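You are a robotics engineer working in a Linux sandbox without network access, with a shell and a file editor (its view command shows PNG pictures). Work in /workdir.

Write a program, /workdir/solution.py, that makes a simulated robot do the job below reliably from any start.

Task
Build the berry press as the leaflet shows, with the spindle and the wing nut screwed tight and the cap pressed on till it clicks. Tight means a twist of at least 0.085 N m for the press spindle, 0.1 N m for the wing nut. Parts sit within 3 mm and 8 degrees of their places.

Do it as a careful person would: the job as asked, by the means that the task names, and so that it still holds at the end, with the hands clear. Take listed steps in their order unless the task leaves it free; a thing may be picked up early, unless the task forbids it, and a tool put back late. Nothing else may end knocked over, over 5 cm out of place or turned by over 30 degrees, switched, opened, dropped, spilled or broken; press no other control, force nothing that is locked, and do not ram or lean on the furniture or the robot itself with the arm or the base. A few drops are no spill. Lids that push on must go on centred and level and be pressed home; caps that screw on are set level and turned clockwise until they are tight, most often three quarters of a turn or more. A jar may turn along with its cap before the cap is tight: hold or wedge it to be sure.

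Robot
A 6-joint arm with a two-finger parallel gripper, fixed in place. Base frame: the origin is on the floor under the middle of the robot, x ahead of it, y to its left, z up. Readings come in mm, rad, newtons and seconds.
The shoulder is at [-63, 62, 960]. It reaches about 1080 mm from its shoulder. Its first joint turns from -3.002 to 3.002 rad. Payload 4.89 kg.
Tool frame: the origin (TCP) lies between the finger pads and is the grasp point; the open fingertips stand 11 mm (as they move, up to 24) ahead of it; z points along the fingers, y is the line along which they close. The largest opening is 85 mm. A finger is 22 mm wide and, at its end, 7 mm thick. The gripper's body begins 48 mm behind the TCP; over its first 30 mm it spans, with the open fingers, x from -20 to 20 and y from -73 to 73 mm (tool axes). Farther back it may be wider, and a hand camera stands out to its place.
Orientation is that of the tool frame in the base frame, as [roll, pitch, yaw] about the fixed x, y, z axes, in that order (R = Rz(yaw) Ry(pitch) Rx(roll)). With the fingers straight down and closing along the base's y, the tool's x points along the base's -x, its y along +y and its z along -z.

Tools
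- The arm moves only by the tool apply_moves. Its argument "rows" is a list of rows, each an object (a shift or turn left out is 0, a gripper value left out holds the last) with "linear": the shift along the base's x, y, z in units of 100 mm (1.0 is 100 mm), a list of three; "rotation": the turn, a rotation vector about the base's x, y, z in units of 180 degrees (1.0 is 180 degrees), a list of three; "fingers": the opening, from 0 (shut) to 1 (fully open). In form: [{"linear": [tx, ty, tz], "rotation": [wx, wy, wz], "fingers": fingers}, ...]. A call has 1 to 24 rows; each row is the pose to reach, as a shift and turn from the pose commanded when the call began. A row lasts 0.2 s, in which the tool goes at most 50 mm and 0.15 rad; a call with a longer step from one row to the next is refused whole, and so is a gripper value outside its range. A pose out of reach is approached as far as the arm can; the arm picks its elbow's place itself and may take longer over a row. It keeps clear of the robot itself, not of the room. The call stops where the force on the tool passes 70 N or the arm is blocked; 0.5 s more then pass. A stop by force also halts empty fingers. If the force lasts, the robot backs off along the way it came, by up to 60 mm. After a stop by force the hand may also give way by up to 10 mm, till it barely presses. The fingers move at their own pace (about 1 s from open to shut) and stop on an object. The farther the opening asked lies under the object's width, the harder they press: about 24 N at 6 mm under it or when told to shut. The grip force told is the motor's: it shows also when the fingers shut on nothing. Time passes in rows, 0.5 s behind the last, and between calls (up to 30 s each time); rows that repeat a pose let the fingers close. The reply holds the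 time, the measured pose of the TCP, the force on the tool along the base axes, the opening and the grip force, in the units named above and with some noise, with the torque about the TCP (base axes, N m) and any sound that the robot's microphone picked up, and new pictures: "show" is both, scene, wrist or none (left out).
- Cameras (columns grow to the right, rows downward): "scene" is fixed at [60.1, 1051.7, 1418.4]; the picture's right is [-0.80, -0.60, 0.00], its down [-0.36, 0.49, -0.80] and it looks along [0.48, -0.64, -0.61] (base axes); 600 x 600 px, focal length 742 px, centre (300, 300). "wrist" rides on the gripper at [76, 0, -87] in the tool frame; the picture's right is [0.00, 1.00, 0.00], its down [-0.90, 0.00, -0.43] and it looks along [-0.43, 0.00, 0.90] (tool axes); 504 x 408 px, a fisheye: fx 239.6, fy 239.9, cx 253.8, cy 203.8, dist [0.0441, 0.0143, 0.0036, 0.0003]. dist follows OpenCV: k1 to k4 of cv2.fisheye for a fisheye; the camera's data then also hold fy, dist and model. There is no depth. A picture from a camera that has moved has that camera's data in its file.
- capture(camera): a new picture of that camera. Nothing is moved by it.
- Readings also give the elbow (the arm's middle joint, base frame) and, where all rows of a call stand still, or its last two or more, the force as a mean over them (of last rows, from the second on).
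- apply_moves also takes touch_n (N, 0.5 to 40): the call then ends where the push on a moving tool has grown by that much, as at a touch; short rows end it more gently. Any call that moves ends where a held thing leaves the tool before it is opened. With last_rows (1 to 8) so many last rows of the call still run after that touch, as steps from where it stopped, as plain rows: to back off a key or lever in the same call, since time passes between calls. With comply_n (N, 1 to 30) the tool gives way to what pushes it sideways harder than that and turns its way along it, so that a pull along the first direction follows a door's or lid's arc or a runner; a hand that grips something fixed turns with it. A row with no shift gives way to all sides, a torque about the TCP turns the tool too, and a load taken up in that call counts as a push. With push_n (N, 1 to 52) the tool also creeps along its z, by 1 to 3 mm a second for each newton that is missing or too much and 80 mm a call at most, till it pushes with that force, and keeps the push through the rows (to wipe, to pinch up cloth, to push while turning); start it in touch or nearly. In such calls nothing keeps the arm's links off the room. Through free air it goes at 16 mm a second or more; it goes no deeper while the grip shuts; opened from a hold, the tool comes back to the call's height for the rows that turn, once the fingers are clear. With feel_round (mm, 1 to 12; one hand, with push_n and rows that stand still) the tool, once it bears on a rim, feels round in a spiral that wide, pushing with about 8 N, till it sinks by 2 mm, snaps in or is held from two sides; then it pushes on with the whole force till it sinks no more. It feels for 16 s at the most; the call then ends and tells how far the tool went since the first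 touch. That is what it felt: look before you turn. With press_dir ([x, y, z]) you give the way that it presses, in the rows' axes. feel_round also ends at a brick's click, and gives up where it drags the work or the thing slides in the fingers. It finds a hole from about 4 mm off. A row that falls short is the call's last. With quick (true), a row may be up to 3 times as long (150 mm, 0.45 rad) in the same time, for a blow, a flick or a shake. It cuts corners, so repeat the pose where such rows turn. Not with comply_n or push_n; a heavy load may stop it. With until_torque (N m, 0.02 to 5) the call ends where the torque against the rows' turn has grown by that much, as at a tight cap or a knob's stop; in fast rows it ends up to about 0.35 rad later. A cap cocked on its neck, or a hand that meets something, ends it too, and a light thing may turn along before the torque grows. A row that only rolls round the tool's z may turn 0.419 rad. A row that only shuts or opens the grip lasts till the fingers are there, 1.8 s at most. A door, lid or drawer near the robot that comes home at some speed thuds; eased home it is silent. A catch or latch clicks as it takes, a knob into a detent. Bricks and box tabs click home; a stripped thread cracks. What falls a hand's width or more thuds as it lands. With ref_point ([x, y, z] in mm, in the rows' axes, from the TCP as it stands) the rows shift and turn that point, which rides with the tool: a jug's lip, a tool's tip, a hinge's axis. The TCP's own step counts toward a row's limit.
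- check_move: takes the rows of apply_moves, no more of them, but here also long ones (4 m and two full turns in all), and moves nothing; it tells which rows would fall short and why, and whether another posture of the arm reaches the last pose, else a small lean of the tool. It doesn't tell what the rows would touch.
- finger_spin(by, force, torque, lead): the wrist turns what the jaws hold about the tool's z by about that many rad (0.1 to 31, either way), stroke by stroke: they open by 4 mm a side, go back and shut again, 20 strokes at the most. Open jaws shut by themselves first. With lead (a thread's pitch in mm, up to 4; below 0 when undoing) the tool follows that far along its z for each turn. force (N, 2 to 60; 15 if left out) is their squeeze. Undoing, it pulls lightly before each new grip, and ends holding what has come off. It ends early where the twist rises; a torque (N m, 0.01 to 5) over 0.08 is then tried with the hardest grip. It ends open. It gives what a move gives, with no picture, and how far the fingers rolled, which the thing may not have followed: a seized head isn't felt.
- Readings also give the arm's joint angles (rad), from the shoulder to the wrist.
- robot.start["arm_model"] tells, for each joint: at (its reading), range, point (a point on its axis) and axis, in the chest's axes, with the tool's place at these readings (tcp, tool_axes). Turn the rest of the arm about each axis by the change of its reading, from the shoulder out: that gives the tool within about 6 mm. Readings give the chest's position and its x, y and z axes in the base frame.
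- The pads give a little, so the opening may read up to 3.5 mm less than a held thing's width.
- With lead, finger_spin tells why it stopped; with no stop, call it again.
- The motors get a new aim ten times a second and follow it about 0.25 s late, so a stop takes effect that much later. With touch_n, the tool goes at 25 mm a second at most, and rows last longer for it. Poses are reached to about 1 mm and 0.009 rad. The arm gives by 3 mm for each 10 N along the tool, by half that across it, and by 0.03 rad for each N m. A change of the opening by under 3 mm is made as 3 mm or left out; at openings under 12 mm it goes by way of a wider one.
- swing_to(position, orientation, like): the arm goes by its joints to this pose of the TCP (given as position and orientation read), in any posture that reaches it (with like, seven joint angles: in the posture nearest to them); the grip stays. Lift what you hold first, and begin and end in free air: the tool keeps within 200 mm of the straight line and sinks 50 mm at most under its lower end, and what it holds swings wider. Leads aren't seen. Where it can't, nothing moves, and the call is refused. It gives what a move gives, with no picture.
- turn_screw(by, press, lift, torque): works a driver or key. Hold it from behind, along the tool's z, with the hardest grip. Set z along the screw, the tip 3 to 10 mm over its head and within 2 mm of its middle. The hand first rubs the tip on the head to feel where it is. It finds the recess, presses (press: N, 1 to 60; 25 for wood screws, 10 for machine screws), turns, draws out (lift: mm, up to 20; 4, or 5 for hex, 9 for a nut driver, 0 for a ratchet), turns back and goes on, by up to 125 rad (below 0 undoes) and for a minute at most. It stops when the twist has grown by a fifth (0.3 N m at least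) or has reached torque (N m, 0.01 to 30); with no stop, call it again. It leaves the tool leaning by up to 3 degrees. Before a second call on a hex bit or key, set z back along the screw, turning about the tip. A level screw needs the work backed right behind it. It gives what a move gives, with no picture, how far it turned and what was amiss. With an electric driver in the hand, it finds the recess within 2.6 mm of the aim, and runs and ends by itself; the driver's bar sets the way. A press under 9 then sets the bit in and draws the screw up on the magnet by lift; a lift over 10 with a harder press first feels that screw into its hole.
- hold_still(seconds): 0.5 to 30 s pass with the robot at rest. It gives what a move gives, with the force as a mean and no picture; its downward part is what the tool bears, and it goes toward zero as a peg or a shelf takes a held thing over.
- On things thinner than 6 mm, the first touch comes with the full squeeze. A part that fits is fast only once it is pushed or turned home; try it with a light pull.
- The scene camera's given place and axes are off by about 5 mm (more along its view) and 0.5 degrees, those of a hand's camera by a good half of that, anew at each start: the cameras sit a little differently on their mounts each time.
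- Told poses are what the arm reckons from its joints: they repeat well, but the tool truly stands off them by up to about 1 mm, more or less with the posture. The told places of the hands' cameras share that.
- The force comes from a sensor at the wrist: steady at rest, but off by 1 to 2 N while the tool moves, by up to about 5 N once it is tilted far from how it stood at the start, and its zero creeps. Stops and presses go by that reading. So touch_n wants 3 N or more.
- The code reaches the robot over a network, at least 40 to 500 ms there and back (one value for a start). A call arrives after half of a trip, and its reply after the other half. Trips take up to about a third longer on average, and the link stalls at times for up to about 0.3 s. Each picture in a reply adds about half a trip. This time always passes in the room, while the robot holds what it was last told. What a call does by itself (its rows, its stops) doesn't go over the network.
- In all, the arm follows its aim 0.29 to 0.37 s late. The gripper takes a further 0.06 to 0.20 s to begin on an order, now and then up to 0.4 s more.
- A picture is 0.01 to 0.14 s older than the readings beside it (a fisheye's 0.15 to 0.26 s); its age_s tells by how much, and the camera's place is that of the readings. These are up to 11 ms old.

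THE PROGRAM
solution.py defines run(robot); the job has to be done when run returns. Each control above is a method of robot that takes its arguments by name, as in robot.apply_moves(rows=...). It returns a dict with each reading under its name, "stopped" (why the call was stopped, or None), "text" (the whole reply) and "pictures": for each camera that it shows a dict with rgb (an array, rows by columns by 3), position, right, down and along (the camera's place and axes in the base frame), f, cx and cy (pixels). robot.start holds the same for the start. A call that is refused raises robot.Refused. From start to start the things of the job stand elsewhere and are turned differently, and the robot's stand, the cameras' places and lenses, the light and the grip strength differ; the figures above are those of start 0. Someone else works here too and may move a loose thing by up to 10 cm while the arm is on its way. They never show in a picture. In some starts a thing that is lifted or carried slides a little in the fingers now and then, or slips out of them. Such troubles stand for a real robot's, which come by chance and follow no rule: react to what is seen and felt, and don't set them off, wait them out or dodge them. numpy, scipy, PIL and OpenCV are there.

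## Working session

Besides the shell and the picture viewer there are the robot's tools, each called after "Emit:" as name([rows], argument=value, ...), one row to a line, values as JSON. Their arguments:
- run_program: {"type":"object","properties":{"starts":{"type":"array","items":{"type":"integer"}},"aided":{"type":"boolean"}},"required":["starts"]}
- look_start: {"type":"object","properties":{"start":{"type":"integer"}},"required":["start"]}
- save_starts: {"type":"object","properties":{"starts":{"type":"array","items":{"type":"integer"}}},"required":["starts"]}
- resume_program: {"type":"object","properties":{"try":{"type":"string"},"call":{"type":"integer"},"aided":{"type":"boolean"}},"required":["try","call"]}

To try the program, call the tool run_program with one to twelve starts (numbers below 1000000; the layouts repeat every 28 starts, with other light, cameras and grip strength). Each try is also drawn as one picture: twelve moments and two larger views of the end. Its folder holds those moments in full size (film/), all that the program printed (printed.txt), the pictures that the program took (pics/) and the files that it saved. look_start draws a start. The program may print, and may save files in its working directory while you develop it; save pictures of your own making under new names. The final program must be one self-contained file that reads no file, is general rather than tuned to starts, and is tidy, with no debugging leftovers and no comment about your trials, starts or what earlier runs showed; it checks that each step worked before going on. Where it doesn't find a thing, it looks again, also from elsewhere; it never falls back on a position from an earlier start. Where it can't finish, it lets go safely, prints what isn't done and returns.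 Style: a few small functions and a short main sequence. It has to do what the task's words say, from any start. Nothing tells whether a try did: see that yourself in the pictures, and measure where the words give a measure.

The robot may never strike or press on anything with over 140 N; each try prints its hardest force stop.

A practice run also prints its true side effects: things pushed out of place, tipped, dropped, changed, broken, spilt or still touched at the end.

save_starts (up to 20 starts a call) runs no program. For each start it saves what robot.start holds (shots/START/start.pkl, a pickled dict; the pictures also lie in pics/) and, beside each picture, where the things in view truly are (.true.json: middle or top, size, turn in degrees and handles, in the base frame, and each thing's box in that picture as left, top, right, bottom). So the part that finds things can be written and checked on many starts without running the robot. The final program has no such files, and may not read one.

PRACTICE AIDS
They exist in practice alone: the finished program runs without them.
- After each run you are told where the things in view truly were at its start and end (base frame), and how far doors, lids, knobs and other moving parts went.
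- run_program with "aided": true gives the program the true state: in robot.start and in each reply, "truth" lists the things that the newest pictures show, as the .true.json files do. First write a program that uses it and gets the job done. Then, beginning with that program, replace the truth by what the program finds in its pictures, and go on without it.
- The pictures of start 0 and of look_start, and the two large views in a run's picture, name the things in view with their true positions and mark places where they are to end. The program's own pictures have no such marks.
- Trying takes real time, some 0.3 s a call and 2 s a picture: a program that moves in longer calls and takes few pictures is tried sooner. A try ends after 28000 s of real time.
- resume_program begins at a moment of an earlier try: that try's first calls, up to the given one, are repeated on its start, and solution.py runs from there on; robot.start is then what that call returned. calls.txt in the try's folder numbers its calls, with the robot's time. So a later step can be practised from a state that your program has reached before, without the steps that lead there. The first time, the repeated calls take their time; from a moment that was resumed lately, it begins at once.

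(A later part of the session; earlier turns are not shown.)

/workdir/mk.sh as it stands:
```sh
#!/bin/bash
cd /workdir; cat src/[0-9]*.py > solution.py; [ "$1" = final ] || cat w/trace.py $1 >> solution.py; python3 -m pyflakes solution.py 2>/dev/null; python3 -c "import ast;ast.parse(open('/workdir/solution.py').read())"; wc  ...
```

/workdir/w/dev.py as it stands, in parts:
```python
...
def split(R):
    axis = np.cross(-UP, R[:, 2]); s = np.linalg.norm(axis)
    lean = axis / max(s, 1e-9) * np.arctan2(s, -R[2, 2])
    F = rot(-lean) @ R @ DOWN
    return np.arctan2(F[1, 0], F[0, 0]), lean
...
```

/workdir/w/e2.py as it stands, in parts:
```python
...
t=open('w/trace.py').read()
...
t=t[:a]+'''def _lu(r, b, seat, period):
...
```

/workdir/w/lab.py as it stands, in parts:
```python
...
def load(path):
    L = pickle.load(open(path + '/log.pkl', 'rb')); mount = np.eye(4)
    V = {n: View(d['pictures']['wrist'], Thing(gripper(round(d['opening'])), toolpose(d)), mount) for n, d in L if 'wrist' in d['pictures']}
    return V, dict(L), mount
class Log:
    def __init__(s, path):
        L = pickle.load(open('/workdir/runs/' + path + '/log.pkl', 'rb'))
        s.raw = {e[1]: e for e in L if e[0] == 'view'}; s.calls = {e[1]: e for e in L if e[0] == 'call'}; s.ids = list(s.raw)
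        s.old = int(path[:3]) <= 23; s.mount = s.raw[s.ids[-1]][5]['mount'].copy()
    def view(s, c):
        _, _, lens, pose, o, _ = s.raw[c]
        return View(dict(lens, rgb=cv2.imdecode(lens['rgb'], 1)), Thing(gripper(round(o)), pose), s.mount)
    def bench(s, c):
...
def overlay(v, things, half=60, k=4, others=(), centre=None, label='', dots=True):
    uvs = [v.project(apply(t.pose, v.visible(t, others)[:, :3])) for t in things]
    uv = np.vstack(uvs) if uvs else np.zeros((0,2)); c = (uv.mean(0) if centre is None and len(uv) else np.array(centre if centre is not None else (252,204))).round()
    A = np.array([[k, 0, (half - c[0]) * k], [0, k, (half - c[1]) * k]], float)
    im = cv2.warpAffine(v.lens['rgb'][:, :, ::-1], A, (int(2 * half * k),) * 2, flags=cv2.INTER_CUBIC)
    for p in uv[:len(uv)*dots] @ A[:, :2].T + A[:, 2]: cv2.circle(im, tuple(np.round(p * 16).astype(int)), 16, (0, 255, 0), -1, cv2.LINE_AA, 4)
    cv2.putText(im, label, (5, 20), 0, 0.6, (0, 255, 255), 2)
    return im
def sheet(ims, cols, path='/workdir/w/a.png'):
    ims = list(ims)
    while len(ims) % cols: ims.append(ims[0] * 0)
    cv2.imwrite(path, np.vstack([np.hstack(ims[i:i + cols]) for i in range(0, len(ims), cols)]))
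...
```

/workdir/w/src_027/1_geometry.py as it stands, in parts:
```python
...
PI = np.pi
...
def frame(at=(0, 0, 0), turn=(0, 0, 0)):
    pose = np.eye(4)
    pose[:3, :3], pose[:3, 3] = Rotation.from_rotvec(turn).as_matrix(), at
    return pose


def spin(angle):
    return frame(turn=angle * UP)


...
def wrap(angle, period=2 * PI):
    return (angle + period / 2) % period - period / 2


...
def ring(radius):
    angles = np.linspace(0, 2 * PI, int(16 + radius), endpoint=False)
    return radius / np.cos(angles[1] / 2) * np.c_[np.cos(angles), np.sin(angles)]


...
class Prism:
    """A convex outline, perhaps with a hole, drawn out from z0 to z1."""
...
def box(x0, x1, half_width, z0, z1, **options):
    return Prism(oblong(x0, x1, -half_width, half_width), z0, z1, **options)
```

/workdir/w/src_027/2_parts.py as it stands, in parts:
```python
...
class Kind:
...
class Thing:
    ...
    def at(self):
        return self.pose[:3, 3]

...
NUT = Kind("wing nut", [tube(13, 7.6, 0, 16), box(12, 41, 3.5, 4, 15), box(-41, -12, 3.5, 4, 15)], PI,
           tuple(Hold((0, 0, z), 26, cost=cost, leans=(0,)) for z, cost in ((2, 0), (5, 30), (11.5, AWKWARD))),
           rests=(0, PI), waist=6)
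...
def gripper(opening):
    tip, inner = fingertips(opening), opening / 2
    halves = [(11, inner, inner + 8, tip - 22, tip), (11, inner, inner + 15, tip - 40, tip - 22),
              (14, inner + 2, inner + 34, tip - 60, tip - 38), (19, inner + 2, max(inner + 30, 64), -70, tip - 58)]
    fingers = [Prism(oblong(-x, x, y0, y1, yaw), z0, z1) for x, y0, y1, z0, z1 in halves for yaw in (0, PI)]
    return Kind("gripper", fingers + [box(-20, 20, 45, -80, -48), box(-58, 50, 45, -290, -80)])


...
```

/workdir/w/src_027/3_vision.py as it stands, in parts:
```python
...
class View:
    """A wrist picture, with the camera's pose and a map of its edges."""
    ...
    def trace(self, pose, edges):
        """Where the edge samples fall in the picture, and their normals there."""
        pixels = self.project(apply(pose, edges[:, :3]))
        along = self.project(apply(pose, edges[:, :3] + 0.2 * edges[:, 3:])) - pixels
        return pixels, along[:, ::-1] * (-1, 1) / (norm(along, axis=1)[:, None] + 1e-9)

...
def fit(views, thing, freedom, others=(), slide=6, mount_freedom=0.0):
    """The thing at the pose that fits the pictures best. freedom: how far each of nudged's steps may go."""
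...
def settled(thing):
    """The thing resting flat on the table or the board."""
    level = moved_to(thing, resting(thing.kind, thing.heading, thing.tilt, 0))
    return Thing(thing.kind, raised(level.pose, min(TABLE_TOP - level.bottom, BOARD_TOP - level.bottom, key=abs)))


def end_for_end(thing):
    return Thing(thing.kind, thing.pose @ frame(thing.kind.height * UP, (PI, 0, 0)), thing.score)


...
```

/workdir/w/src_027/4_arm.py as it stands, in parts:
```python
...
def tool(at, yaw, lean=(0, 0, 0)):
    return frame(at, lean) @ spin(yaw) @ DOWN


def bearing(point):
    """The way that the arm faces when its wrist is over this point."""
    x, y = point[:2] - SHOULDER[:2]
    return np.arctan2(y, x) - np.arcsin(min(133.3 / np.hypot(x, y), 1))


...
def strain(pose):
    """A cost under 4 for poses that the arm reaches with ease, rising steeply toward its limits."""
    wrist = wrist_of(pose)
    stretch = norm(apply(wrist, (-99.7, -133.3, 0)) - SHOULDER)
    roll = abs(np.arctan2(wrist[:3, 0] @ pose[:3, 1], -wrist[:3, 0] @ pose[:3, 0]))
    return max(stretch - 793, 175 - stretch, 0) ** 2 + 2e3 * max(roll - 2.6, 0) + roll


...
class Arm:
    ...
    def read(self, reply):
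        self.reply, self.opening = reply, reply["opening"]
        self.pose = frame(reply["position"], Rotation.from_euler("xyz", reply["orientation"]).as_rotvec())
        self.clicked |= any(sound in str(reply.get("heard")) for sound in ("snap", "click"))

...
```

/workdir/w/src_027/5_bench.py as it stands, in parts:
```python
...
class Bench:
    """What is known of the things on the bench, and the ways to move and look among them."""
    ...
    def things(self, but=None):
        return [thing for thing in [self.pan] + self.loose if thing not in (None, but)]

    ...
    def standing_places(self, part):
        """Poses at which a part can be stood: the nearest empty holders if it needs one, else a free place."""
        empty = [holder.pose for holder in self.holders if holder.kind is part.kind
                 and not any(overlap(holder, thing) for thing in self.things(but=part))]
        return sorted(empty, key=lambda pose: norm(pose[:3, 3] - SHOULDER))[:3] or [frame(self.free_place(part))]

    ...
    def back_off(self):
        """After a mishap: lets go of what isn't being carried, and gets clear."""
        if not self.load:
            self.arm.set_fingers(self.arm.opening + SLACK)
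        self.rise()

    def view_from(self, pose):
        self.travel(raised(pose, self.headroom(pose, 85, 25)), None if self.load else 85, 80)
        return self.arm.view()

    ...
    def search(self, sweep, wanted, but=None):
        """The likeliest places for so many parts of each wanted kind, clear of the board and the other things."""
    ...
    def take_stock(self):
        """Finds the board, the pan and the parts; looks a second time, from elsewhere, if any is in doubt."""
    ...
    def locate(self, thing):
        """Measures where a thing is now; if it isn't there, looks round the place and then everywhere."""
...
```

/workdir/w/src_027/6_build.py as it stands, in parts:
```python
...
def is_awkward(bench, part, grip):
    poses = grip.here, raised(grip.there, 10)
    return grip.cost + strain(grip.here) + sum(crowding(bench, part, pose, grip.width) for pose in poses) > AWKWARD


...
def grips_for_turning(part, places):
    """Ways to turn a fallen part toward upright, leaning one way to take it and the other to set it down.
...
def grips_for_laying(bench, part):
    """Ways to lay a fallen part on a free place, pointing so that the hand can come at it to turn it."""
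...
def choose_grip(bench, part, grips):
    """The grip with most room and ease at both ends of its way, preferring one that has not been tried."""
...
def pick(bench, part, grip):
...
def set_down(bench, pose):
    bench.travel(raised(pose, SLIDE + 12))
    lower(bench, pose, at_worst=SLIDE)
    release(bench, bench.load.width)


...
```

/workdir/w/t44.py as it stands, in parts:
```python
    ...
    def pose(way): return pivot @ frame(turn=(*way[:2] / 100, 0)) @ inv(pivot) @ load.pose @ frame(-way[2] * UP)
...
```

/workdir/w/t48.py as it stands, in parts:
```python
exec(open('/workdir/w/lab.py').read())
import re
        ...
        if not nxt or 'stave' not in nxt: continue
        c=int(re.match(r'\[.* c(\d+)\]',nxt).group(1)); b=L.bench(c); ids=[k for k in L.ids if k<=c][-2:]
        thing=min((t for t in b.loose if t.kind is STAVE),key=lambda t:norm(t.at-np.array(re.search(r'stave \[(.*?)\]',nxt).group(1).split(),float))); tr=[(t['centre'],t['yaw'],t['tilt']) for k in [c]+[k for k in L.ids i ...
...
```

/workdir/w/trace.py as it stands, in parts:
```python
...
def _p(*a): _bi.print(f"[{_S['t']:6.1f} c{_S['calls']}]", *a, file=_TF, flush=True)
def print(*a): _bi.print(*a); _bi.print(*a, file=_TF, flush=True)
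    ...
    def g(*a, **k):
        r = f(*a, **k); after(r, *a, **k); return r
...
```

```bash
cd /workdir/w && cat > t50.py <<'E'
exec(open('/workdir/w/lab.py').read())
L=Log('027_start112')
ims=[]
for c in (398,424,449,475,500):
    i=L.ids.index(c); V=[L.view(k) for k in L.ids[i-1:i+1]]
    b=L.bench(L.ids[i+1]); nut=[t for t in b.loose if t.kind is NUT][0]; oth=b.things(but=nut)
    out=[]
    for way in (nut,end_for_end(nut)):
        f=fit(V,settled(way),(5,5,0.3,0,0,8),oth,3); g=fit(V,way,(5,5,4,12,12,8),oth,3)
        out.append(f'{np.degrees(f.slant):.0f}: flat {f.score:.3f} free {g.score:.3f} z{g.at[2]:.1f}')
    print(c,out)
    for v in V: ims.append(overlay(v,[nut],half=75,k=2.1,dots=False,label=str(c)))
sheet(ims,4)
E
python3 t50.py; grep -h -E 'wing nut' ../runs/024_start0/trace.txt ../runs/018_start0/trace.txt | cut -c1-150 | head
```

```text
398 ['180: flat 0.432 free 0.436 z765.4', '0: flat 0.496 free 0.497 z749.5']
424 ['180: flat 0.461 free 0.470 z765.6', '0: flat 0.431 free 0.460 z747.9']
449 ['180: flat 0.501 free 0.521 z766.0', '0: flat 0.501 free 0.487 z749.1']
475 ['180: flat 0.473 free 0.478 z765.5', '0: flat 0.434 free 0.472 z747.5']
500 ['0: flat 0.500 free 0.508 z748.8', '180: flat 0.477 free 0.480 z765.6']
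[  55.2 c32]    wing nut [384.7 107.8 750. ] yaw 90.8 tilt 0.0 s 0.42
[1188.2 c554] measure True 0.47 wing nut [384.6 107.5 749.9] yaw 89.5 tilt 0.0 s 0.47 d[-0.2  0.1 -0. ] r[ 0.   0.  -1.3] [0.45, 0.48]
[1193.3 c556]   stayed wing nut True d[-0.3  0.1  0. ] r[ 0.   0.  -0.3] s 0.49
[1198.9 c559] FAULT drop False wing nut at [420. 218. 770.]
Trying again: the wing nut slipped out of the fingers.
[1222.2 c573] measure True 0.44 wing nut [411.4 189.4 750.2] yaw 142.2 tilt 0.0 s 0.44 d[ 0.2 -1.5  0.2] r[0. 0. 0.] [0.33, 0.52]
[1226.1 c575]   stayed wing nut True d[-0.4  0.1  0. ] r[ 0.   0.  -0.1] s 0.45
[1385.6 c664]   SITS wing nut True d[-0.1 -0.1  0.5] r[-0.4  0.4  0.6] s 0.35grep: ../runs/018_start0/trace.txt: No such file or directory
```

View /workdir/w/a.png

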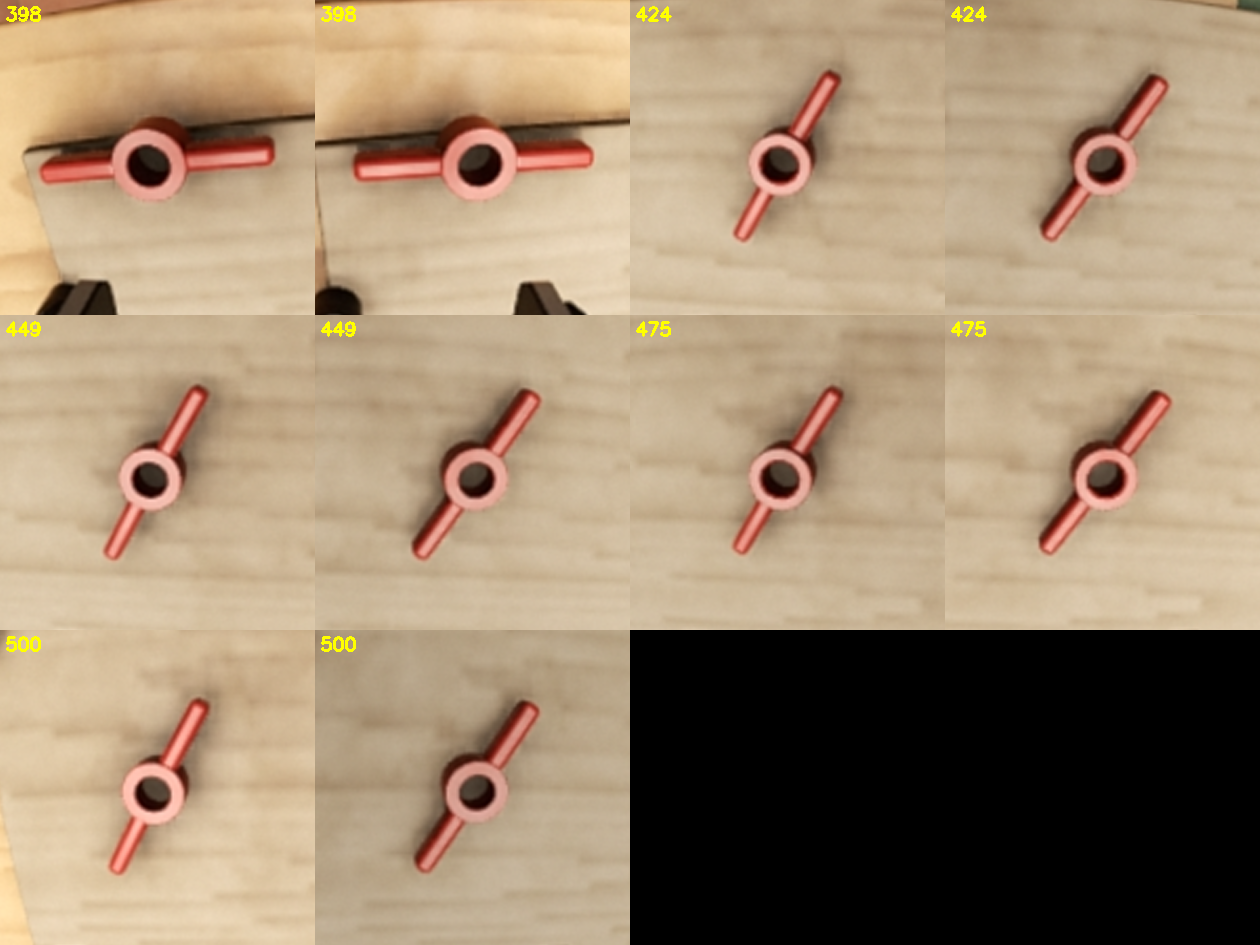

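```bash
cd /workdir/w && cat > t51.py <<'E'
exec(open('/workdir/w/lab.py').read())
import re,os,gc
D=[]
for run in sorted(os.listdir('/workdir/runs')):
    if int(run[:3])<20 or not os.path.exists(f'/workdir/runs/{run}/trace.txt') or not os.path.exists(f'/workdir/runs/{run}/log.pkl'): continue
    T=open(f'/workdir/runs/{run}/trace.txt').read().split('\n')
    cs=[int(re.search(r' c(\d+)\]',l).group(1)) for l in T if 'measure True' in l and 'wing nut' in l]
    if not cs: continue
    try: L=Log(run)
    except Exception as e: print(run,e); continue
    for c in cs:
        try:
            i=L.ids.index(c); b=L.bench(L.ids[i+1]); nut=[t for t in b.loose if t.kind is NUT][0]
        except Exception as e: print(run,c,repr(e)); continue
        raw=[L.raw[k][2:5] for k in L.ids[i-1:i+2]]
        D.append(dict(run=run,c=c,raw=raw,mount=L.mount.copy(),pose=nut.pose,board=b.board.pose,others=[(t.kind.name,t.pose) for t in b.loose if t is not nut]))
        print(run,int(run.split('start')[1])%28,c,nut.at.round(0),round(np.degrees(nut.slant)))
    del L; gc.collect()
pickle.dump(D,open('nuts.pkl','wb'))
E
python3 t51.py | paste - - 
```

```text
023_start29 1 380 [462. 179. 741.] 9	023_start33 5 373 [389.  68. 750.] 0
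023_start34 6 359 [481. 236. 750.] 0	023_start35 7 384 [332. 242. 750.] 0
023_start37 9 423 [467. 176. 742.] 9	023_start40 12 361 [480. 186. 750.] 0
023_start41 13 353 [383. 218. 750.] 0	023_start42 14 376 [333. 175. 740.] 0
023_start42 14 386 [333. 175. 740.] 0	023_start42 14 396 [333. 175. 740.] 0
023_start42 14 406 [333. 175. 740.] 0	023_start42 14 416 [333. 175. 740.] 0
023_start42 14 426 [333. 175. 740.] 0	023_start42 14 436 [333. 175. 740.] 0
023_start42 14 446 [333. 176. 740.] 0	023_start44 16 359 [465. 140. 750.] 0
023_start45 17 354 [567.  21. 740.] 0	023_start52 24 354 [483. 121. 740.] 0
023_start52 24 416 [483. 122. 740.] 0	023_start52 24 478 [483. 123. 740.] 0
023_start52 24 488 [483. 123. 740.] 0	023_start52 24 498 [484. 123. 740.] 0
023_start52 24 508 [483. 123. 740.] 0	023_start52 24 518 [483. 123. 740.] 0
023_start52 24 528 [483. 123. 740.] 0	023_start53 25 354 [338. 282. 750.] 0
024_start0 0 554 [385. 108. 750.] 0	024_start0 0 573 [411. 189. 750.] 0
025_start57 1 384 [462. 178. 741.] 10	025_start57 1 397 [473. 242. 750.] 0
025_start64 8 357 [381. 235. 750.] 0	025_start65 9 383 [468. 175. 742.] 9
025_start68 12 368 [480. 184. 750.] 0	025_start70 14 376 [333. 176. 740.] 0
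025_start70 14 389 [375. 244. 750.] 0	025_start74 18 373 [484. 123. 742.] 9
025_start76 20 357 [456. 113. 740.] 0	025_start78 22 362 [308. 140. 746.] 15
025_start78 22 375 [327. 196. 750.] 0	025_start80 24 371 [482. 121. 756.] 180
025_start80 24 398 [474. 171. 750.] 0	025_start82 26 403 [353. 134. 742.] 12
025_start83 27 360 [451. 132. 750.] 0	026_start66 10 368 [387. 154. 750.] 0
027_start112 0 398 [384. 108. 766.] 180	027_start112 0 424 [446. 155. 766.] 180
027_start112 0 449 [472. 156. 766.] 180	027_start112 0 475 [499. 159. 766.] 180
027_start112 0 500 [521. 133. 750.] 0	027_start114 2 356 [433. 244. 750.] 0
027_start115 3 362 [358. 237. 750.] 0	027_start116 4 360 [459. 230. 750.] 0
027_start117 5 356 [388.  68. 750.] 0	027_start119 7 362 [332. 244. 750.] 0
027_start119 7 373 [333. 244. 750.] 0	027_start119 7 397 [401. 329. 750.] 0
027_start122 10 373 [388. 154. 750.] 0	027_start122 10 385 [389. 154. 750.] 0
027_start123 11 378 [390. 287. 750.] 0	027_start127 15 371 [431. 186. 750.] 0
027_start131 19 360 [424. 287. 750.] 0	027_start133 21 361 [333. 237. 750.] 0
027_start135 23 355 [334.  59. 750.] 0	027_start135 23 368 [473.  95. 750.] 0
```

```bash
cd /workdir/w && cat > nutlab.py <<'E'
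exec(open('/workdir/w/lab.py').read())
D=pickle.load(open('/workdir/w/nuts.pkl','rb'))
for d in D:
    d['V']=[View(dict(l,rgb=cv2.imdecode(l['rgb'],1)),Thing(gripper(round(o)),p),d['mount']) for l,p,o in d['raw']]
    d['inv']=d['run']=='023_start52' or (d['run'],d['c']) in (('025_start80',371),('027_start112',424),('027_start112',475))
    n=Thing(NUT,d['pose']); d['nut']=end_for_end(n) if n.tilt else n
seen=set(); E=[]
for d in D:
    if d['run']=='023_start42' and d['c']>390: continue
    E.append(d)
D=E
def show(name,f):
    r=np.array([f(d) for d in D]); i=np.array([d['inv'] for d in D])
    print(name,'upright',np.percentile(r[~i],[0,5,50,95,100]).round(2),'inverted',np.sort(r[i]).round(2),'sep',round((r[~i].mean()-r[i].mean())/r[~i].std(),1),flush=True); return r
E
cat > t52.py <<'E'
exec(open('/workdir/w/nutlab.py').read())
HUB=Kind('hub',NUT.solids[:1]); 
def f(d,W,free=(0,0,4,0,0,3),n=2):
    V=d['V'][:n]; hub=fit(V,Thing(HUB,d['nut'].pose),(3,3,3,0,0,0),[Thing(Kind('w',NUT.solids[1:]),d['nut'].pose)],2)
    w=fit(V,Thing(W,hub.pose@frame((0,0,-1.5)) ),free,[hub],0)
    return (inv(hub.pose)@w.pose)[2,3]
W=Kind('w',NUT.solids[1:])
show('box',lambda d:f(d,W))
show('box3',lambda d:f(d,W,n=3))
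for hw,z0,z1,x1 in ((3.2,5,14,40.5),(3,5,14,40),(3.5,4,15,40)):
    W=Kind('w',[box(12,x1,hw,z0,z1),box(-x1,-12,hw,z0,z1)]); show(str((hw,z0,z1,x1)),lambda d:f(d,W))
E
time python3 t52.py
```

```text
box upright [-2.29 -0.47  0.25  0.98  1.42] inverted [-4.07 -4.06 -4.02 -3.88 -3.88 -3.85 -3.79 -3.78 -3.74 -2.09 -1.99] sep 6.7
box3 upright [-0.28 -0.27  0.39  1.03  1.26] inverted [-3.93 -3.88 -3.77 -3.74 -3.73 -3.68 -3.68 -3.66 -3.62 -2.17 -2.14] sep 9.4
(3.2, 5, 14, 40.5) upright [-3.79 -3.17 -0.39  2.03  2.72] inverted [-1.94 -1.79 -1.77 -1.77 -1.77 -1.72 -1.71 -1.6  -1.59 -1.2  -0.54] sep 0.5
(3, 5, 14, 40) upright [-3.55 -3.11 -2.37  1.8   2.73] inverted [-2.68 -0.87 -0.86 -0.85 -0.76 -0.74 -0.68 -0.67 -0.62 -0.43 -0.35] sep -0.3
(3.5, 4, 15, 40) upright [-2.17 -0.77  0.48  1.07  1.76] inverted [-4.07 -4.05 -3.95 -3.91 -3.88 -3.82 -3.78 -3.66 -3.64 -1.81 -1.78] sep 5.6
real	0m17.531s
user	0m16.684s
sys	0m1.048s
```

```bash
cd /workdir/w && cat > t52.py <<'E'
exec(open('/workdir/w/nutlab.py').read())
HUB=Kind('hub',NUT.solids[:1]); 
def rounded(a,b,r):
    c=ring(r); return c+np.sign(c.round(6)+1e-9)*(a-r,b-r)
def wings(r,hw=3.5,x1=40.5,x0=12):
    o=rounded(5.5,hw,r); return Kind('w',[Prism(o,x0,x1),Prism(o,-x1,-x0)])
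def f(d,W,free=(0,0,4,0,0,3),n=2):
    V=d['V'][:n]; hub=fit(V,Thing(HUB,d['nut'].pose),(3,3,3,0,0,0),[Thing(Kind('w',NUT.solids[1:]),d['nut'].pose)],2)
    w=fit(V,Thing(W,hub.pose@frame((0,0,8),(0,PI/2,0))),free,[hub],0)
    return (inv(hub.pose)@w.pose)[2,3]-8
for a in ((1.5,3.5,40.5),(2.5,3.5,40.5),(3.2,3.5,40.5),(2.5,3.5,40),(2.5,3.8,40),(2.5,4,40.5)):
    W=wings(*a); r=show(str(a),lambda d:f(d,W))
ims=[]
W=wings(2.5)
for d in [D[1],D[5],D[10],D[-18],D[-19],D[-20]]:
    for v in d['V'][:2]: ims.append(overlay(v,[d['nut']],half=75,k=2.1,dots=False,label=d['run'][4:]+str(d['inv'])))
sheet(ims,4)
E
time python3 t52.py
```

```text
(1.5, 3.5, 40.5) upright [-0.56 -0.2   1.96  2.4   2.88] inverted [-1.99 -1.94 -1.91 -1.88 -1.86 -1.76 -1.74 -1.67 -1.64 -0.54 -0.43] sep 4.6
(2.5, 3.5, 40.5) upright [-2.08 -1.49 -0.65  2.77  3.07] inverted [-1.19 -1.11 -1.08 -1.07 -1.02 -1.   -0.91 -0.89 -0.79 -0.25  0.25] sep 0.5
(3.2, 3.5, 40.5) upright [-1.89 -1.32 -0.79  0.85  1.38] inverted [-0.77 -0.62 -0.62 -0.55 -0.47 -0.46 -0.43 -0.41 -0.19 -0.19  0.69] sep -0.4
(2.5, 3.5, 40) upright [-2.06 -1.48 -0.63  2.84  2.93] inverted [-0.81 -0.78 -0.71 -0.69 -0.64 -0.63 -0.61 -0.58 -0.54 -0.05  0.53] sep 0.2
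(2.5, 3.8, 40) upright [-0.85 -0.32  2.12  2.71  3.09] inverted [-1.85 -1.78 -1.74 -1.73 -1.72 -1.66 -1.6  -1.53 -1.52 -0.31 -0.22] sep 3.5
(2.5, 4, 40.5) upright [-0.31  1.24  1.87  2.51  2.78] inverted [-2.26 -2.21 -2.2  -2.13 -2.07 -2.06 -2.06 -2.04 -2.03 -0.58 -0.55] sep 7.9
real	0m17.594s
user	0m16.932s
sys	0m0.859s
```

View /workdir/w/a.png

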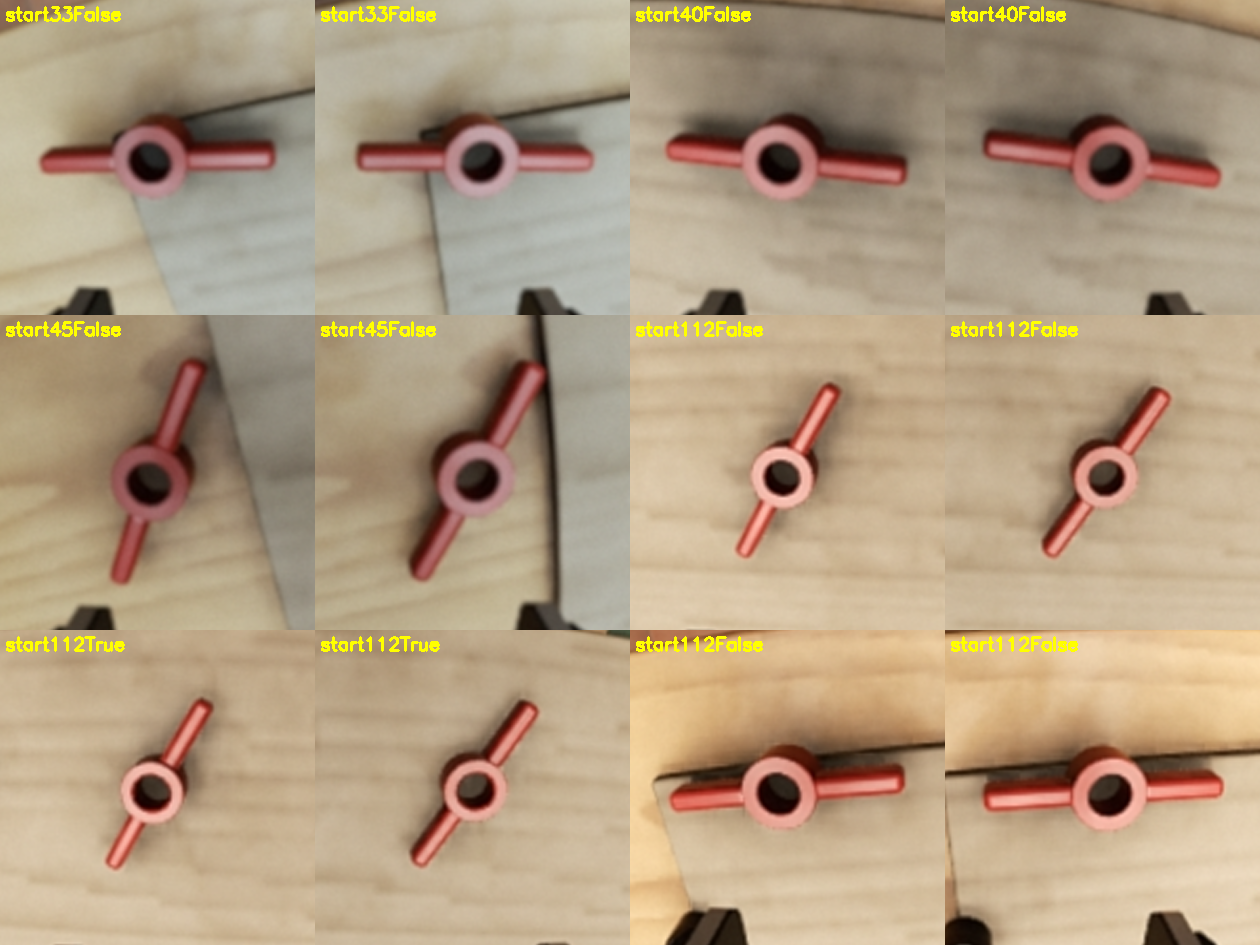

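```bash
cd /workdir && cat > w/nutviews.py <<'E'

def _side(point, offset, heading):
    roll = wrap(bearing(point) - heading, PI)
    poses = [tool(point, bearing(point)) @ frame(turn=(0, -lean, 0)) @ spin(roll) @ frame(-np.array(offset))
             for lean in np.arange(0, 0.8, 0.1)]
    return min(poses, key=lambda pose: strain(pose) + 50 * (1 + pose[2, 2]))
def _run(robot):
    bench = Bench(robot); bench.take_stock()
    for k in range(4):
        try:
            nut = [t for t in bench.loose if t.kind is NUT][0]
            bench.locate(nut)
            for side in (-150, -110, 110, 150):
                bench.view_from(_side(nut.middle, (40, side, 40), nut.heading))
            _p('SIDE', k)
            if k == 3: break
            if not nut.tilt: nut.pose = end_for_end(nut).pose
            grip = choose_grip(bench, nut, grips_for_turning(nut, bench.standing_places(nut)))
            if is_awkward(bench, nut, grip):
                _p('LAY'); grip = choose_grip(bench, nut, grips_for_laying(bench, nut))
            pick(bench, nut, grip); set_down(bench, grip.there); _p('DONE')
        except Trouble as t:
            print(t); bench.back_off()
E
./mk.sh w/nutviews.py
```

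```text
1347 solution.py
```

Emit:
run_program(starts=[112,52,80,33,45,57,70,78], aided=true)

```text
start 112: the program ran to its end; ended at 150 s after 76 calls; force stops 0; side effects: none; picture: runs/028_start112/film.png
truly, at the start (base frame, mm): iron press pan middle [494.0, 429.0, 769.0], turned 26.0 degrees; oak stave middle [413.0, 750.0, 785.0], turned 1.0 degrees; oak stave middle [414.0, 705.0, 785.0], turned 1.0 degrees; oak stave middle [414.0, 660.0, 785.0], turned 1.0 degrees; oak stave middle [415.0, 615.0, 785.0], turned 1.0 degrees; oak stave middle [416.0, 570.0, 785.0], turned 1.0 degrees; oak stave middle [473.0, 751.0, 785.0], turned 1.0 degrees; oak stave middle [474.0, 706.0, 785.0], turned 1.0 degrees; oak stave middle [474.0, 661.0, 785.0], turned 1.0 degrees; oak stave middle [475.0, 616.0, 785.0], turned 1.0 degrees; oak stave middle [476.0, 571.0, 785.0], turned 1.0 degrees; steel hoop middle [584.0, 663.0, 757.0], turned -89.0 degrees; pressing plate middle [602.0, 163.0, 783.0], turned -89.0 degrees; pressing block middle [496.0, 256.0, 757.0], turned -89.0 degrees; pressing block middle [394.0, 250.0, 757.0], turned -7.0 degrees; thrust washer middle [604.0, 58.0, 754.0], turned -32.0 degrees
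truly, at the end (base frame, mm): iron press pan middle [494.0, 429.0, 769.0], turned 26.0 degrees; oak stave middle [413.0, 750.0, 785.0], turned 1.0 degrees; oak stave middle [414.0, 705.0, 785.0], turned 1.0 degrees; oak stave middle [414.0, 660.0, 785.0], turned 1.0 degrees; oak stave middle [415.0, 615.0, 785.0], turned 1.0 degrees; oak stave middle [416.0, 570.0, 785.0], turned 1.0 degrees; oak stave middle [473.0, 751.0, 785.0], turned 1.0 degrees; oak stave middle [474.0, 706.0, 785.0], turned 1.0 degrees; oak stave middle [474.0, 661.0, 785.0], turned 1.0 degrees; oak stave middle [475.0, 616.0, 785.0], turned 1.0 degrees; oak stave middle [476.0, 571.0, 785.0], turned 1.0 degrees; steel hoop middle [584.0, 663.0, 757.0], turned -89.0 degrees; pressing plate middle [602.0, 163.0, 783.0], turned -89.0 degrees; pressing block middle [496.0, 256.0, 757.0], turned -89.0 degrees; pressing block middle [394.0, 250.0, 757.0], turned -7.0 degrees; thrust washer middle [604.0, 58.0, 754.0], turned -32.0 degrees
the arm stopped on its way (None)
the arm stopped on its way (None)
the arm stopped on its way (None)
the arm stopped on its way (None)

start 52: the program ran to its end; ended at 238 s after 126 calls; force stops 0; side effects: none; picture: runs/028_start52/film.png
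truly, at the start (base frame, mm): iron press pan middle [472.0, 541.0, 769.0], turned -173.0 degrees; oak stave middle [375.0, 850.0, 785.0], turned 0.0 degrees; oak stave middle [375.0, 805.0, 785.0], turned 0.0 degrees; oak stave middle [375.0, 760.0, 785.0], turned 0.0 degrees; oak stave middle [375.0, 715.0, 785.0], turned 0.0 degrees; oak stave middle [375.0, 670.0, 785.0], turned 0.0 degrees; oak stave middle [435.0, 850.0, 785.0], turned 0.0 degrees; oak stave middle [435.0, 805.0, 785.0], turned 0.0 degrees; oak stave middle [435.0, 760.0, 785.0], turned 0.0 degrees; oak stave middle [435.0, 715.0, 785.0], turned 0.0 degrees; oak stave middle [435.0, 670.0, 785.0], turned 0.0 degrees; steel hoop middle [545.0, 760.0, 757.0], turned -90.0 degrees; pressing plate middle [555.0, 260.0, 783.0], turned -90.0 degrees; pressing block middle [450.0, 355.0, 757.0], turned -90.0 degrees; pressing block middle [380.0, 355.0, 757.0], turned -90.0 degrees; thrust washer middle [369.0, 235.0, 754.0], turned 102.0 degrees
truly, at the end (base frame, mm): iron press pan middle [472.0, 541.0, 769.0], turned -173.0 degrees; oak stave middle [375.0, 850.0, 785.0], turned 0.0 degrees; oak stave middle [375.0, 805.0, 785.0], turned 0.0 degrees; oak stave middle [375.0, 760.0, 785.0], turned 0.0 degrees; oak stave middle [375.0, 715.0, 785.0], turned 0.0 degrees; oak stave middle [375.0, 670.0, 785.0], turned 0.0 degrees; oak stave middle [435.0, 850.0, 785.0], turned 0.0 degrees; oak stave middle [435.0, 805.0, 785.0], turned 0.0 degrees; oak stave middle [435.0, 760.0, 785.0], turned 0.0 degrees; oak stave middle [435.0, 715.0, 785.0], turned 0.0 degrees; oak stave middle [435.0, 670.0, 785.0], turned 0.0 degrees; steel hoop middle [545.0, 760.0, 757.0], turned -90.0 degrees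; pressing plate middle [555.0, 260.0, 783.0], turned -90.0 degrees; pressing block middle [450.0, 355.0, 757.0], turned -90.0 degrees; pressing block middle [380.0, 355.0, 757.0], turned -90.0 degrees; thrust washer middle [369.0, 235.0, 754.0], turned 102.0 degrees
the fingers missed the wing nut
the fingers missed the wing nut
the fingers missed the wing nut

start 80: the program ran to its end; ended at 164 s after 61 calls; force stops 0; side effects: bp nut is still touched; picture: runs/028_start80/film.png
truly, at the start (base frame, mm): iron press pan middle [472.0, 541.0, 769.0], turned -173.0 degrees; oak stave middle [375.0, 850.0, 785.0], turned 0.0 degrees; oak stave middle [375.0, 805.0, 785.0], turned 0.0 degrees; oak stave middle [375.0, 760.0, 785.0], turned 0.0 degrees; oak stave middle [375.0, 715.0, 785.0], turned 0.0 degrees; oak stave middle [375.0, 670.0, 785.0], turned 0.0 degrees; oak stave middle [435.0, 850.0, 785.0], turned 0.0 degrees; oak stave middle [435.0, 805.0, 785.0], turned 0.0 degrees; oak stave middle [435.0, 760.0, 785.0], turned 0.0 degrees; oak stave middle [435.0, 715.0, 785.0], turned 0.0 degrees; oak stave middle [435.0, 670.0, 785.0], turned 0.0 degrees; steel hoop middle [545.0, 760.0, 757.0], turned -90.0 degrees; pressing plate middle [555.0, 260.0, 783.0], turned -90.0 degrees; pressing block middle [450.0, 355.0, 757.0], turned -90.0 degrees; pressing block middle [380.0, 355.0, 757.0], turned -90.0 degrees; thrust washer middle [369.0, 235.0, 754.0], turned 102.0 degrees
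truly, at the end (base frame, mm): iron press pan middle [472.0, 541.0, 769.0], turned -173.0 degrees; oak stave middle [375.0, 850.0, 785.0], turned 0.0 degrees; oak stave middle [375.0, 805.0, 785.0], turned 0.0 degrees; oak stave middle [375.0, 760.0, 785.0], turned 0.0 degrees; oak stave middle [375.0, 715.0, 785.0], turned 0.0 degrees; oak stave middle [375.0, 670.0, 785.0], turned 0.0 degrees; oak stave middle [435.0, 850.0, 785.0], turned 0.0 degrees; oak stave middle [435.0, 805.0, 785.0], turned 0.0 degrees; oak stave middle [435.0, 760.0, 785.0], turned 0.0 degrees; oak stave middle [435.0, 715.0, 785.0], turned 0.0 degrees; oak stave middle [435.0, 670.0, 785.0], turned 0.0 degrees; steel hoop middle [545.0, 760.0, 757.0], turned -90.0 degrees; pressing plate middle [555.0, 260.0, 783.0], turned -90.0 degrees; pressing block middle [450.0, 355.0, 757.0], turned -90.0 degrees; pressing block middle [380.0, 355.0, 757.0], turned -90.0 degrees; thrust washer middle [369.0, 235.0, 754.0], turned 102.0 degrees
the wing nut did not go in
Traceback (most recent call last):
  File "solution.py", line 1321, in run
    try: _run(_Proxy(robot))
         ~~~~^^^^^^^^^^^^^^^
  File "solution.py", line 1335, in _run
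    nut = [t for t in bench.loose if t.kind is NUT][0]
          ~~~~~~~~~~~~~~~~~~~~~~~~~~~~~~~~~~~~~~~~~^^^
IndexError: list index out of range

start 33: the program ran to its end; ended at 164 s after 76 calls; force stops 0; side effects: none; picture: runs/028_start33/film.png
truly, at the start (base frame, mm): iron press pan middle [516.0, 410.0, 769.0], turned -13.0 degrees; oak stave middle [425.0, 750.0, 785.0], turned 0.0 degrees; oak stave middle [425.0, 705.0, 785.0], turned 0.0 degrees; oak stave middle [425.0, 660.0, 785.0], turned 0.0 degrees; oak stave middle [425.0, 615.0, 785.0], turned 0.0 degrees; oak stave middle [425.0, 570.0, 785.0], turned 0.0 degrees; oak stave middle [485.0, 750.0, 785.0], turned 0.0 degrees; oak stave middle [485.0, 705.0, 785.0], turned 0.0 degrees; oak stave middle [485.0, 660.0, 785.0], turned 0.0 degrees; oak stave middle [485.0, 615.0, 785.0], turned 0.0 degrees; oak stave middle [485.0, 570.0, 785.0], turned 0.0 degrees; steel hoop middle [595.0, 660.0, 757.0], turned -90.0 degrees; pressing plate middle [605.0, 160.0, 783.0], turned -90.0 degrees; pressing block middle [500.0, 255.0, 757.0], turned -90.0 degrees; pressing block middle [395.0, 259.0, 757.0], turned 75.0 degrees; thrust washer middle [500.0, 165.0, 754.0], turned -90.0 degrees
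truly, at the end (base frame, mm): iron press pan middle [516.0, 410.0, 769.0], turned -13.0 degrees; oak stave middle [425.0, 750.0, 785.0], turned 0.0 degrees; oak stave middle [425.0, 705.0, 785.0], turned 0.0 degrees; oak stave middle [425.0, 660.0, 785.0], turned 0.0 degrees; oak stave middle [425.0, 615.0, 785.0], turned 0.0 degrees; oak stave middle [425.0, 570.0, 785.0], turned 0.0 degrees; oak stave middle [485.0, 750.0, 785.0], turned 0.0 degrees; oak stave middle [485.0, 705.0, 785.0], turned 0.0 degrees; oak stave middle [485.0, 660.0, 785.0], turned 0.0 degrees; oak stave middle [485.0, 615.0, 785.0], turned 0.0 degrees; oak stave middle [485.0, 570.0, 785.0], turned 0.0 degrees; steel hoop middle [595.0, 660.0, 757.0], turned -90.0 degrees; pressing plate middle [605.0, 160.0, 783.0], turned -90.0 degrees; pressing block middle [500.0, 255.0, 757.0], turned -90.0 degrees; pressing block middle [395.0, 259.0, 757.0], turned 75.0 degrees; thrust washer middle [500.0, 165.0, 754.0], turned -90.0 degrees
the arm stopped on its way (None)
the arm stopped on its way (None)
the arm stopped on its way (None)
the arm stopped on its way (None)

start 45: the program ran to its end; ended at 296 s after 143 calls; force stops 0; side effects: none; picture: runs/028_start45/film.png
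truly, at the start (base frame, mm): iron press pan middle [639.0, 417.0, 769.0], turned -96.0 degrees; oak stave middle [475.0, 750.0, 785.0], turned 0.0 degrees; oak stave middle [475.0, 705.0, 785.0], turned 0.0 degrees; oak stave middle [475.0, 660.0, 785.0], turned 0.0 degrees; oak stave middle [475.0, 615.0, 785.0], turned 0.0 degrees; oak stave middle [475.0, 570.0, 785.0], turned 0.0 degrees; oak stave middle [535.0, 750.0, 785.0], turned 0.0 degrees; oak stave middle [535.0, 705.0, 785.0], turned 0.0 degrees; oak stave middle [535.0, 660.0, 785.0], turned 0.0 degrees; oak stave middle [535.0, 615.0, 785.0], turned 0.0 degrees; oak stave middle [535.0, 570.0, 785.0], turned 0.0 degrees; steel hoop middle [645.0, 660.0, 757.0], turned -90.0 degrees; pressing plate middle [655.0, 160.0, 783.0], turned -90.0 degrees; pressing block middle [550.0, 255.0, 757.0], turned -90.0 degrees; pressing block middle [480.0, 255.0, 757.0], turned -90.0 degrees; thrust washer middle [464.0, 119.0, 754.0], turned -139.0 degrees
truly, at the end (base frame, mm): iron press pan middle [639.0, 417.0, 769.0], turned -96.0 degrees; oak stave middle [475.0, 750.0, 785.0], turned 0.0 degrees; oak stave middle [475.0, 705.0, 785.0], turned 0.0 degrees; oak stave middle [475.0, 660.0, 785.0], turned 0.0 degrees; oak stave middle [475.0, 615.0, 785.0], turned 0.0 degrees; oak stave middle [475.0, 570.0, 785.0], turned 0.0 degrees; oak stave middle [535.0, 750.0, 785.0], turned 0.0 degrees; oak stave middle [535.0, 705.0, 785.0], turned 0.0 degrees; oak stave middle [535.0, 660.0, 785.0], turned 0.0 degrees; oak stave middle [535.0, 615.0, 785.0], turned 0.0 degrees; oak stave middle [535.0, 570.0, 785.0], turned 0.0 degrees; steel hoop middle [645.0, 660.0, 757.0], turned -90.0 degrees;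 pressing plate middle [655.0, 160.0, 783.0], turned -90.0 degrees; pressing block middle [550.0, 255.0, 757.0], turned -90.0 degrees; pressing block middle [480.0, 255.0, 757.0], turned -90.0 degrees; thrust washer middle [464.0, 119.0, 754.0], turned -139.0 degrees
the fingers missed the wing nut

start 57: the program ran to its end; ended at 298 s after 154 calls; force stops 0; side effects: none; picture: runs/028_start57/film.png
truly, at the start (base frame, mm): iron press pan middle [386.0, 595.0, 769.0], turned -72.0 degrees; oak stave middle [375.0, 900.0, 785.0], turned 0.0 degrees; oak stave middle [375.0, 855.0, 785.0], turned 0.0 degrees; oak stave middle [375.0, 810.0, 785.0], turned 0.0 degrees; oak stave middle [375.0, 765.0, 785.0], turned 0.0 degrees; oak stave middle [375.0, 720.0, 785.0], turned 0.0 degrees; oak stave middle [435.0, 900.0, 785.0], turned 0.0 degrees; oak stave middle [435.0, 855.0, 785.0], turned 0.0 degrees; oak stave middle [435.0, 810.0, 785.0], turned 0.0 degrees; oak stave middle [435.0, 765.0, 785.0], turned 0.0 degrees; oak stave middle [435.0, 720.0, 785.0], turned 0.0 degrees; steel hoop middle [545.0, 810.0, 757.0], turned -90.0 degrees; pressing plate middle [555.0, 310.0, 783.0], turned -90.0 degrees; pressing block middle [450.0, 405.0, 757.0], turned -90.0 degrees; pressing block middle [380.0, 405.0, 757.0], turned -90.0 degrees; thrust washer middle [351.0, 300.0, 754.0], turned -26.0 degrees
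truly, at the end (base frame, mm): iron press pan middle [386.0, 595.0, 769.0], turned -72.0 degrees; oak stave middle [375.0, 900.0, 785.0], turned 0.0 degrees; oak stave middle [375.0, 855.0, 785.0], turned 0.0 degrees; oak stave middle [375.0, 810.0, 785.0], turned 0.0 degrees; oak stave middle [375.0, 765.0, 785.0], turned 0.0 degrees; oak stave middle [375.0, 720.0, 785.0], turned 0.0 degrees; oak stave middle [435.0, 900.0, 785.0], turned 0.0 degrees; oak stave middle [435.0, 855.0, 785.0], turned 0.0 degrees; oak stave middle [435.0, 810.0, 785.0], turned 0.0 degrees; oak stave middle [435.0, 765.0, 785.0], turned 0.0 degrees; oak stave middle [435.0, 720.0, 785.0], turned 0.0 degrees; steel hoop middle [545.0, 810.0, 757.0], turned -90.0 degrees; pressing plate middle [528.0, 373.0, 783.0], turned -96.0 degrees; pressing block middle [450.0, 405.0, 757.0], turned -90.0 degrees; pressing block middle [380.0, 405.0, 757.0], turned -90.0 degrees; thrust washer middle [351.0, 300.0, 754.0], turned -26.0 degrees
the fingers missed the wing nut
the fingers missed the wing nut
the fingers missed the wing nut

start 70: the program ran to its end; ended at 224 s after 122 calls; force stops 0; side effects: none; picture: runs/028_start70/film.png
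truly, at the start (base frame, mm): iron press pan middle [439.0, 578.0, 769.0], turned 43.0 degrees; oak stave middle [325.0, 900.0, 785.0], turned 0.0 degrees; oak stave middle [325.0, 855.0, 785.0], turned 0.0 degrees; oak stave middle [325.0, 810.0, 785.0], turned 0.0 degrees; oak stave middle [325.0, 765.0, 785.0], turned 0.0 degrees; oak stave middle [325.0, 720.0, 785.0], turned 0.0 degrees; oak stave middle [385.0, 900.0, 785.0], turned 0.0 degrees; oak stave middle [385.0, 855.0, 785.0], turned 0.0 degrees; oak stave middle [385.0, 810.0, 785.0], turned 0.0 degrees; oak stave middle [385.0, 765.0, 785.0], turned 0.0 degrees; oak stave middle [385.0, 720.0, 785.0], turned 0.0 degrees; steel hoop middle [495.0, 810.0, 757.0], turned -90.0 degrees; pressing plate middle [505.0, 310.0, 783.0], turned -90.0 degrees; pressing block middle [400.0, 405.0, 757.0], turned -90.0 degrees; pressing block middle [296.0, 385.0, 757.0], turned 37.0 degrees; thrust washer middle [498.0, 138.0, 744.0], turned -102.0 degrees
truly, at the end (base frame, mm): iron press pan middle [439.0, 578.0, 769.0], turned 42.0 degrees; oak stave middle [325.0, 900.0, 785.0], turned 0.0 degrees; oak stave middle [325.0, 855.0, 785.0], turned 0.0 degrees; oak stave middle [325.0, 810.0, 785.0], turned 0.0 degrees; oak stave middle [325.0, 765.0, 785.0], turned 0.0 degrees; oak stave middle [325.0, 720.0, 785.0], turned 0.0 degrees; oak stave middle [385.0, 900.0, 785.0], turned 0.0 degrees; oak stave middle [385.0, 855.0, 785.0], turned 0.0 degrees; oak stave middle [385.0, 810.0, 785.0], turned 0.0 degrees; oak stave middle [385.0, 765.0, 785.0], turned 0.0 degrees; oak stave middle [385.0, 720.0, 785.0], turned 0.0 degrees; steel hoop middle [495.0, 810.0, 757.0], turned -90.0 degrees; pressing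 plate middle [505.0, 310.0, 783.0], turned -90.0 degrees; pressing block middle [400.0, 405.0, 757.0], turned -90.0 degrees; pressing block middle [296.0, 385.0, 757.0], turned 37.0 degrees; thrust washer middle [498.0, 138.0, 744.0], turned -102.0 degrees
the fingers missed the wing nut
the fingers missed the wing nut
the fingers missed the wing nut

start 78: the program ran to its end; ended at 156 s after 77 calls; force stops 0; side effects: none; picture: runs/028_start78/film.png
truly, at the start (base frame, mm): iron press pan middle [362.0, 542.0, 769.0], turned 13.0 degrees; oak stave middle [325.0, 850.0, 785.0], turned 0.0 degrees; oak stave middle [325.0, 805.0, 785.0], turned 0.0 degrees; oak stave middle [325.0, 760.0, 785.0], turned 0.0 degrees; oak stave middle [325.0, 715.0, 785.0], turned 0.0 degrees; oak stave middle [325.0, 670.0, 785.0], turned 0.0 degrees; oak stave middle [385.0, 850.0, 785.0], turned 0.0 degrees; oak stave middle [385.0, 805.0, 785.0], turned 0.0 degrees; oak stave middle [385.0, 760.0, 785.0], turned 0.0 degrees; oak stave middle [385.0, 715.0, 785.0], turned 0.0 degrees; oak stave middle [385.0, 670.0, 785.0], turned 0.0 degrees; steel hoop middle [495.0, 760.0, 757.0], turned -90.0 degrees; pressing plate middle [505.0, 260.0, 783.0], turned -90.0 degrees; pressing block middle [400.0, 355.0, 757.0], turned -90.0 degrees; pressing block middle [300.0, 369.0, 757.0], turned 1.0 degrees; thrust washer middle [425.0, 95.0, 744.0], turned -87.0 degrees
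truly, at the end (base frame, mm): iron press pan middle [362.0, 542.0, 769.0], turned 13.0 degrees; oak stave middle [325.0, 850.0, 785.0], turned 0.0 degrees; oak stave middle [325.0, 805.0, 785.0], turned 0.0 degrees; oak stave middle [325.0, 760.0, 785.0], turned 0.0 degrees; oak stave middle [325.0, 715.0, 785.0], turned 0.0 degrees; oak stave middle [325.0, 670.0, 785.0], turned 0.0 degrees; oak stave middle [385.0, 850.0, 785.0], turned 0.0 degrees; oak stave middle [385.0, 805.0, 785.0], turned 0.0 degrees; oak stave middle [385.0, 760.0, 785.0], turned 0.0 degrees; oak stave middle [385.0, 715.0, 785.0], turned 0.0 degrees; oak stave middle [385.0, 670.0, 785.0], turned 0.0 degrees; steel hoop middle [495.0, 760.0, 757.0], turned -90.0 degrees; pressing plate middle [505.0, 260.0, 783.0], turned -90.0 degrees; pressing block middle [400.0, 355.0, 757.0], turned -90.0 degrees; pressing block middle [300.0, 369.0, 757.0], turned 1.0 degrees; thrust washer middle [425.0, 95.0, 744.0], turned -87.0 degrees
the arm stopped on its way (None)
the arm stopped on its way (None)
the arm stopped on its way (None)
the arm stopped on its way (None)
```

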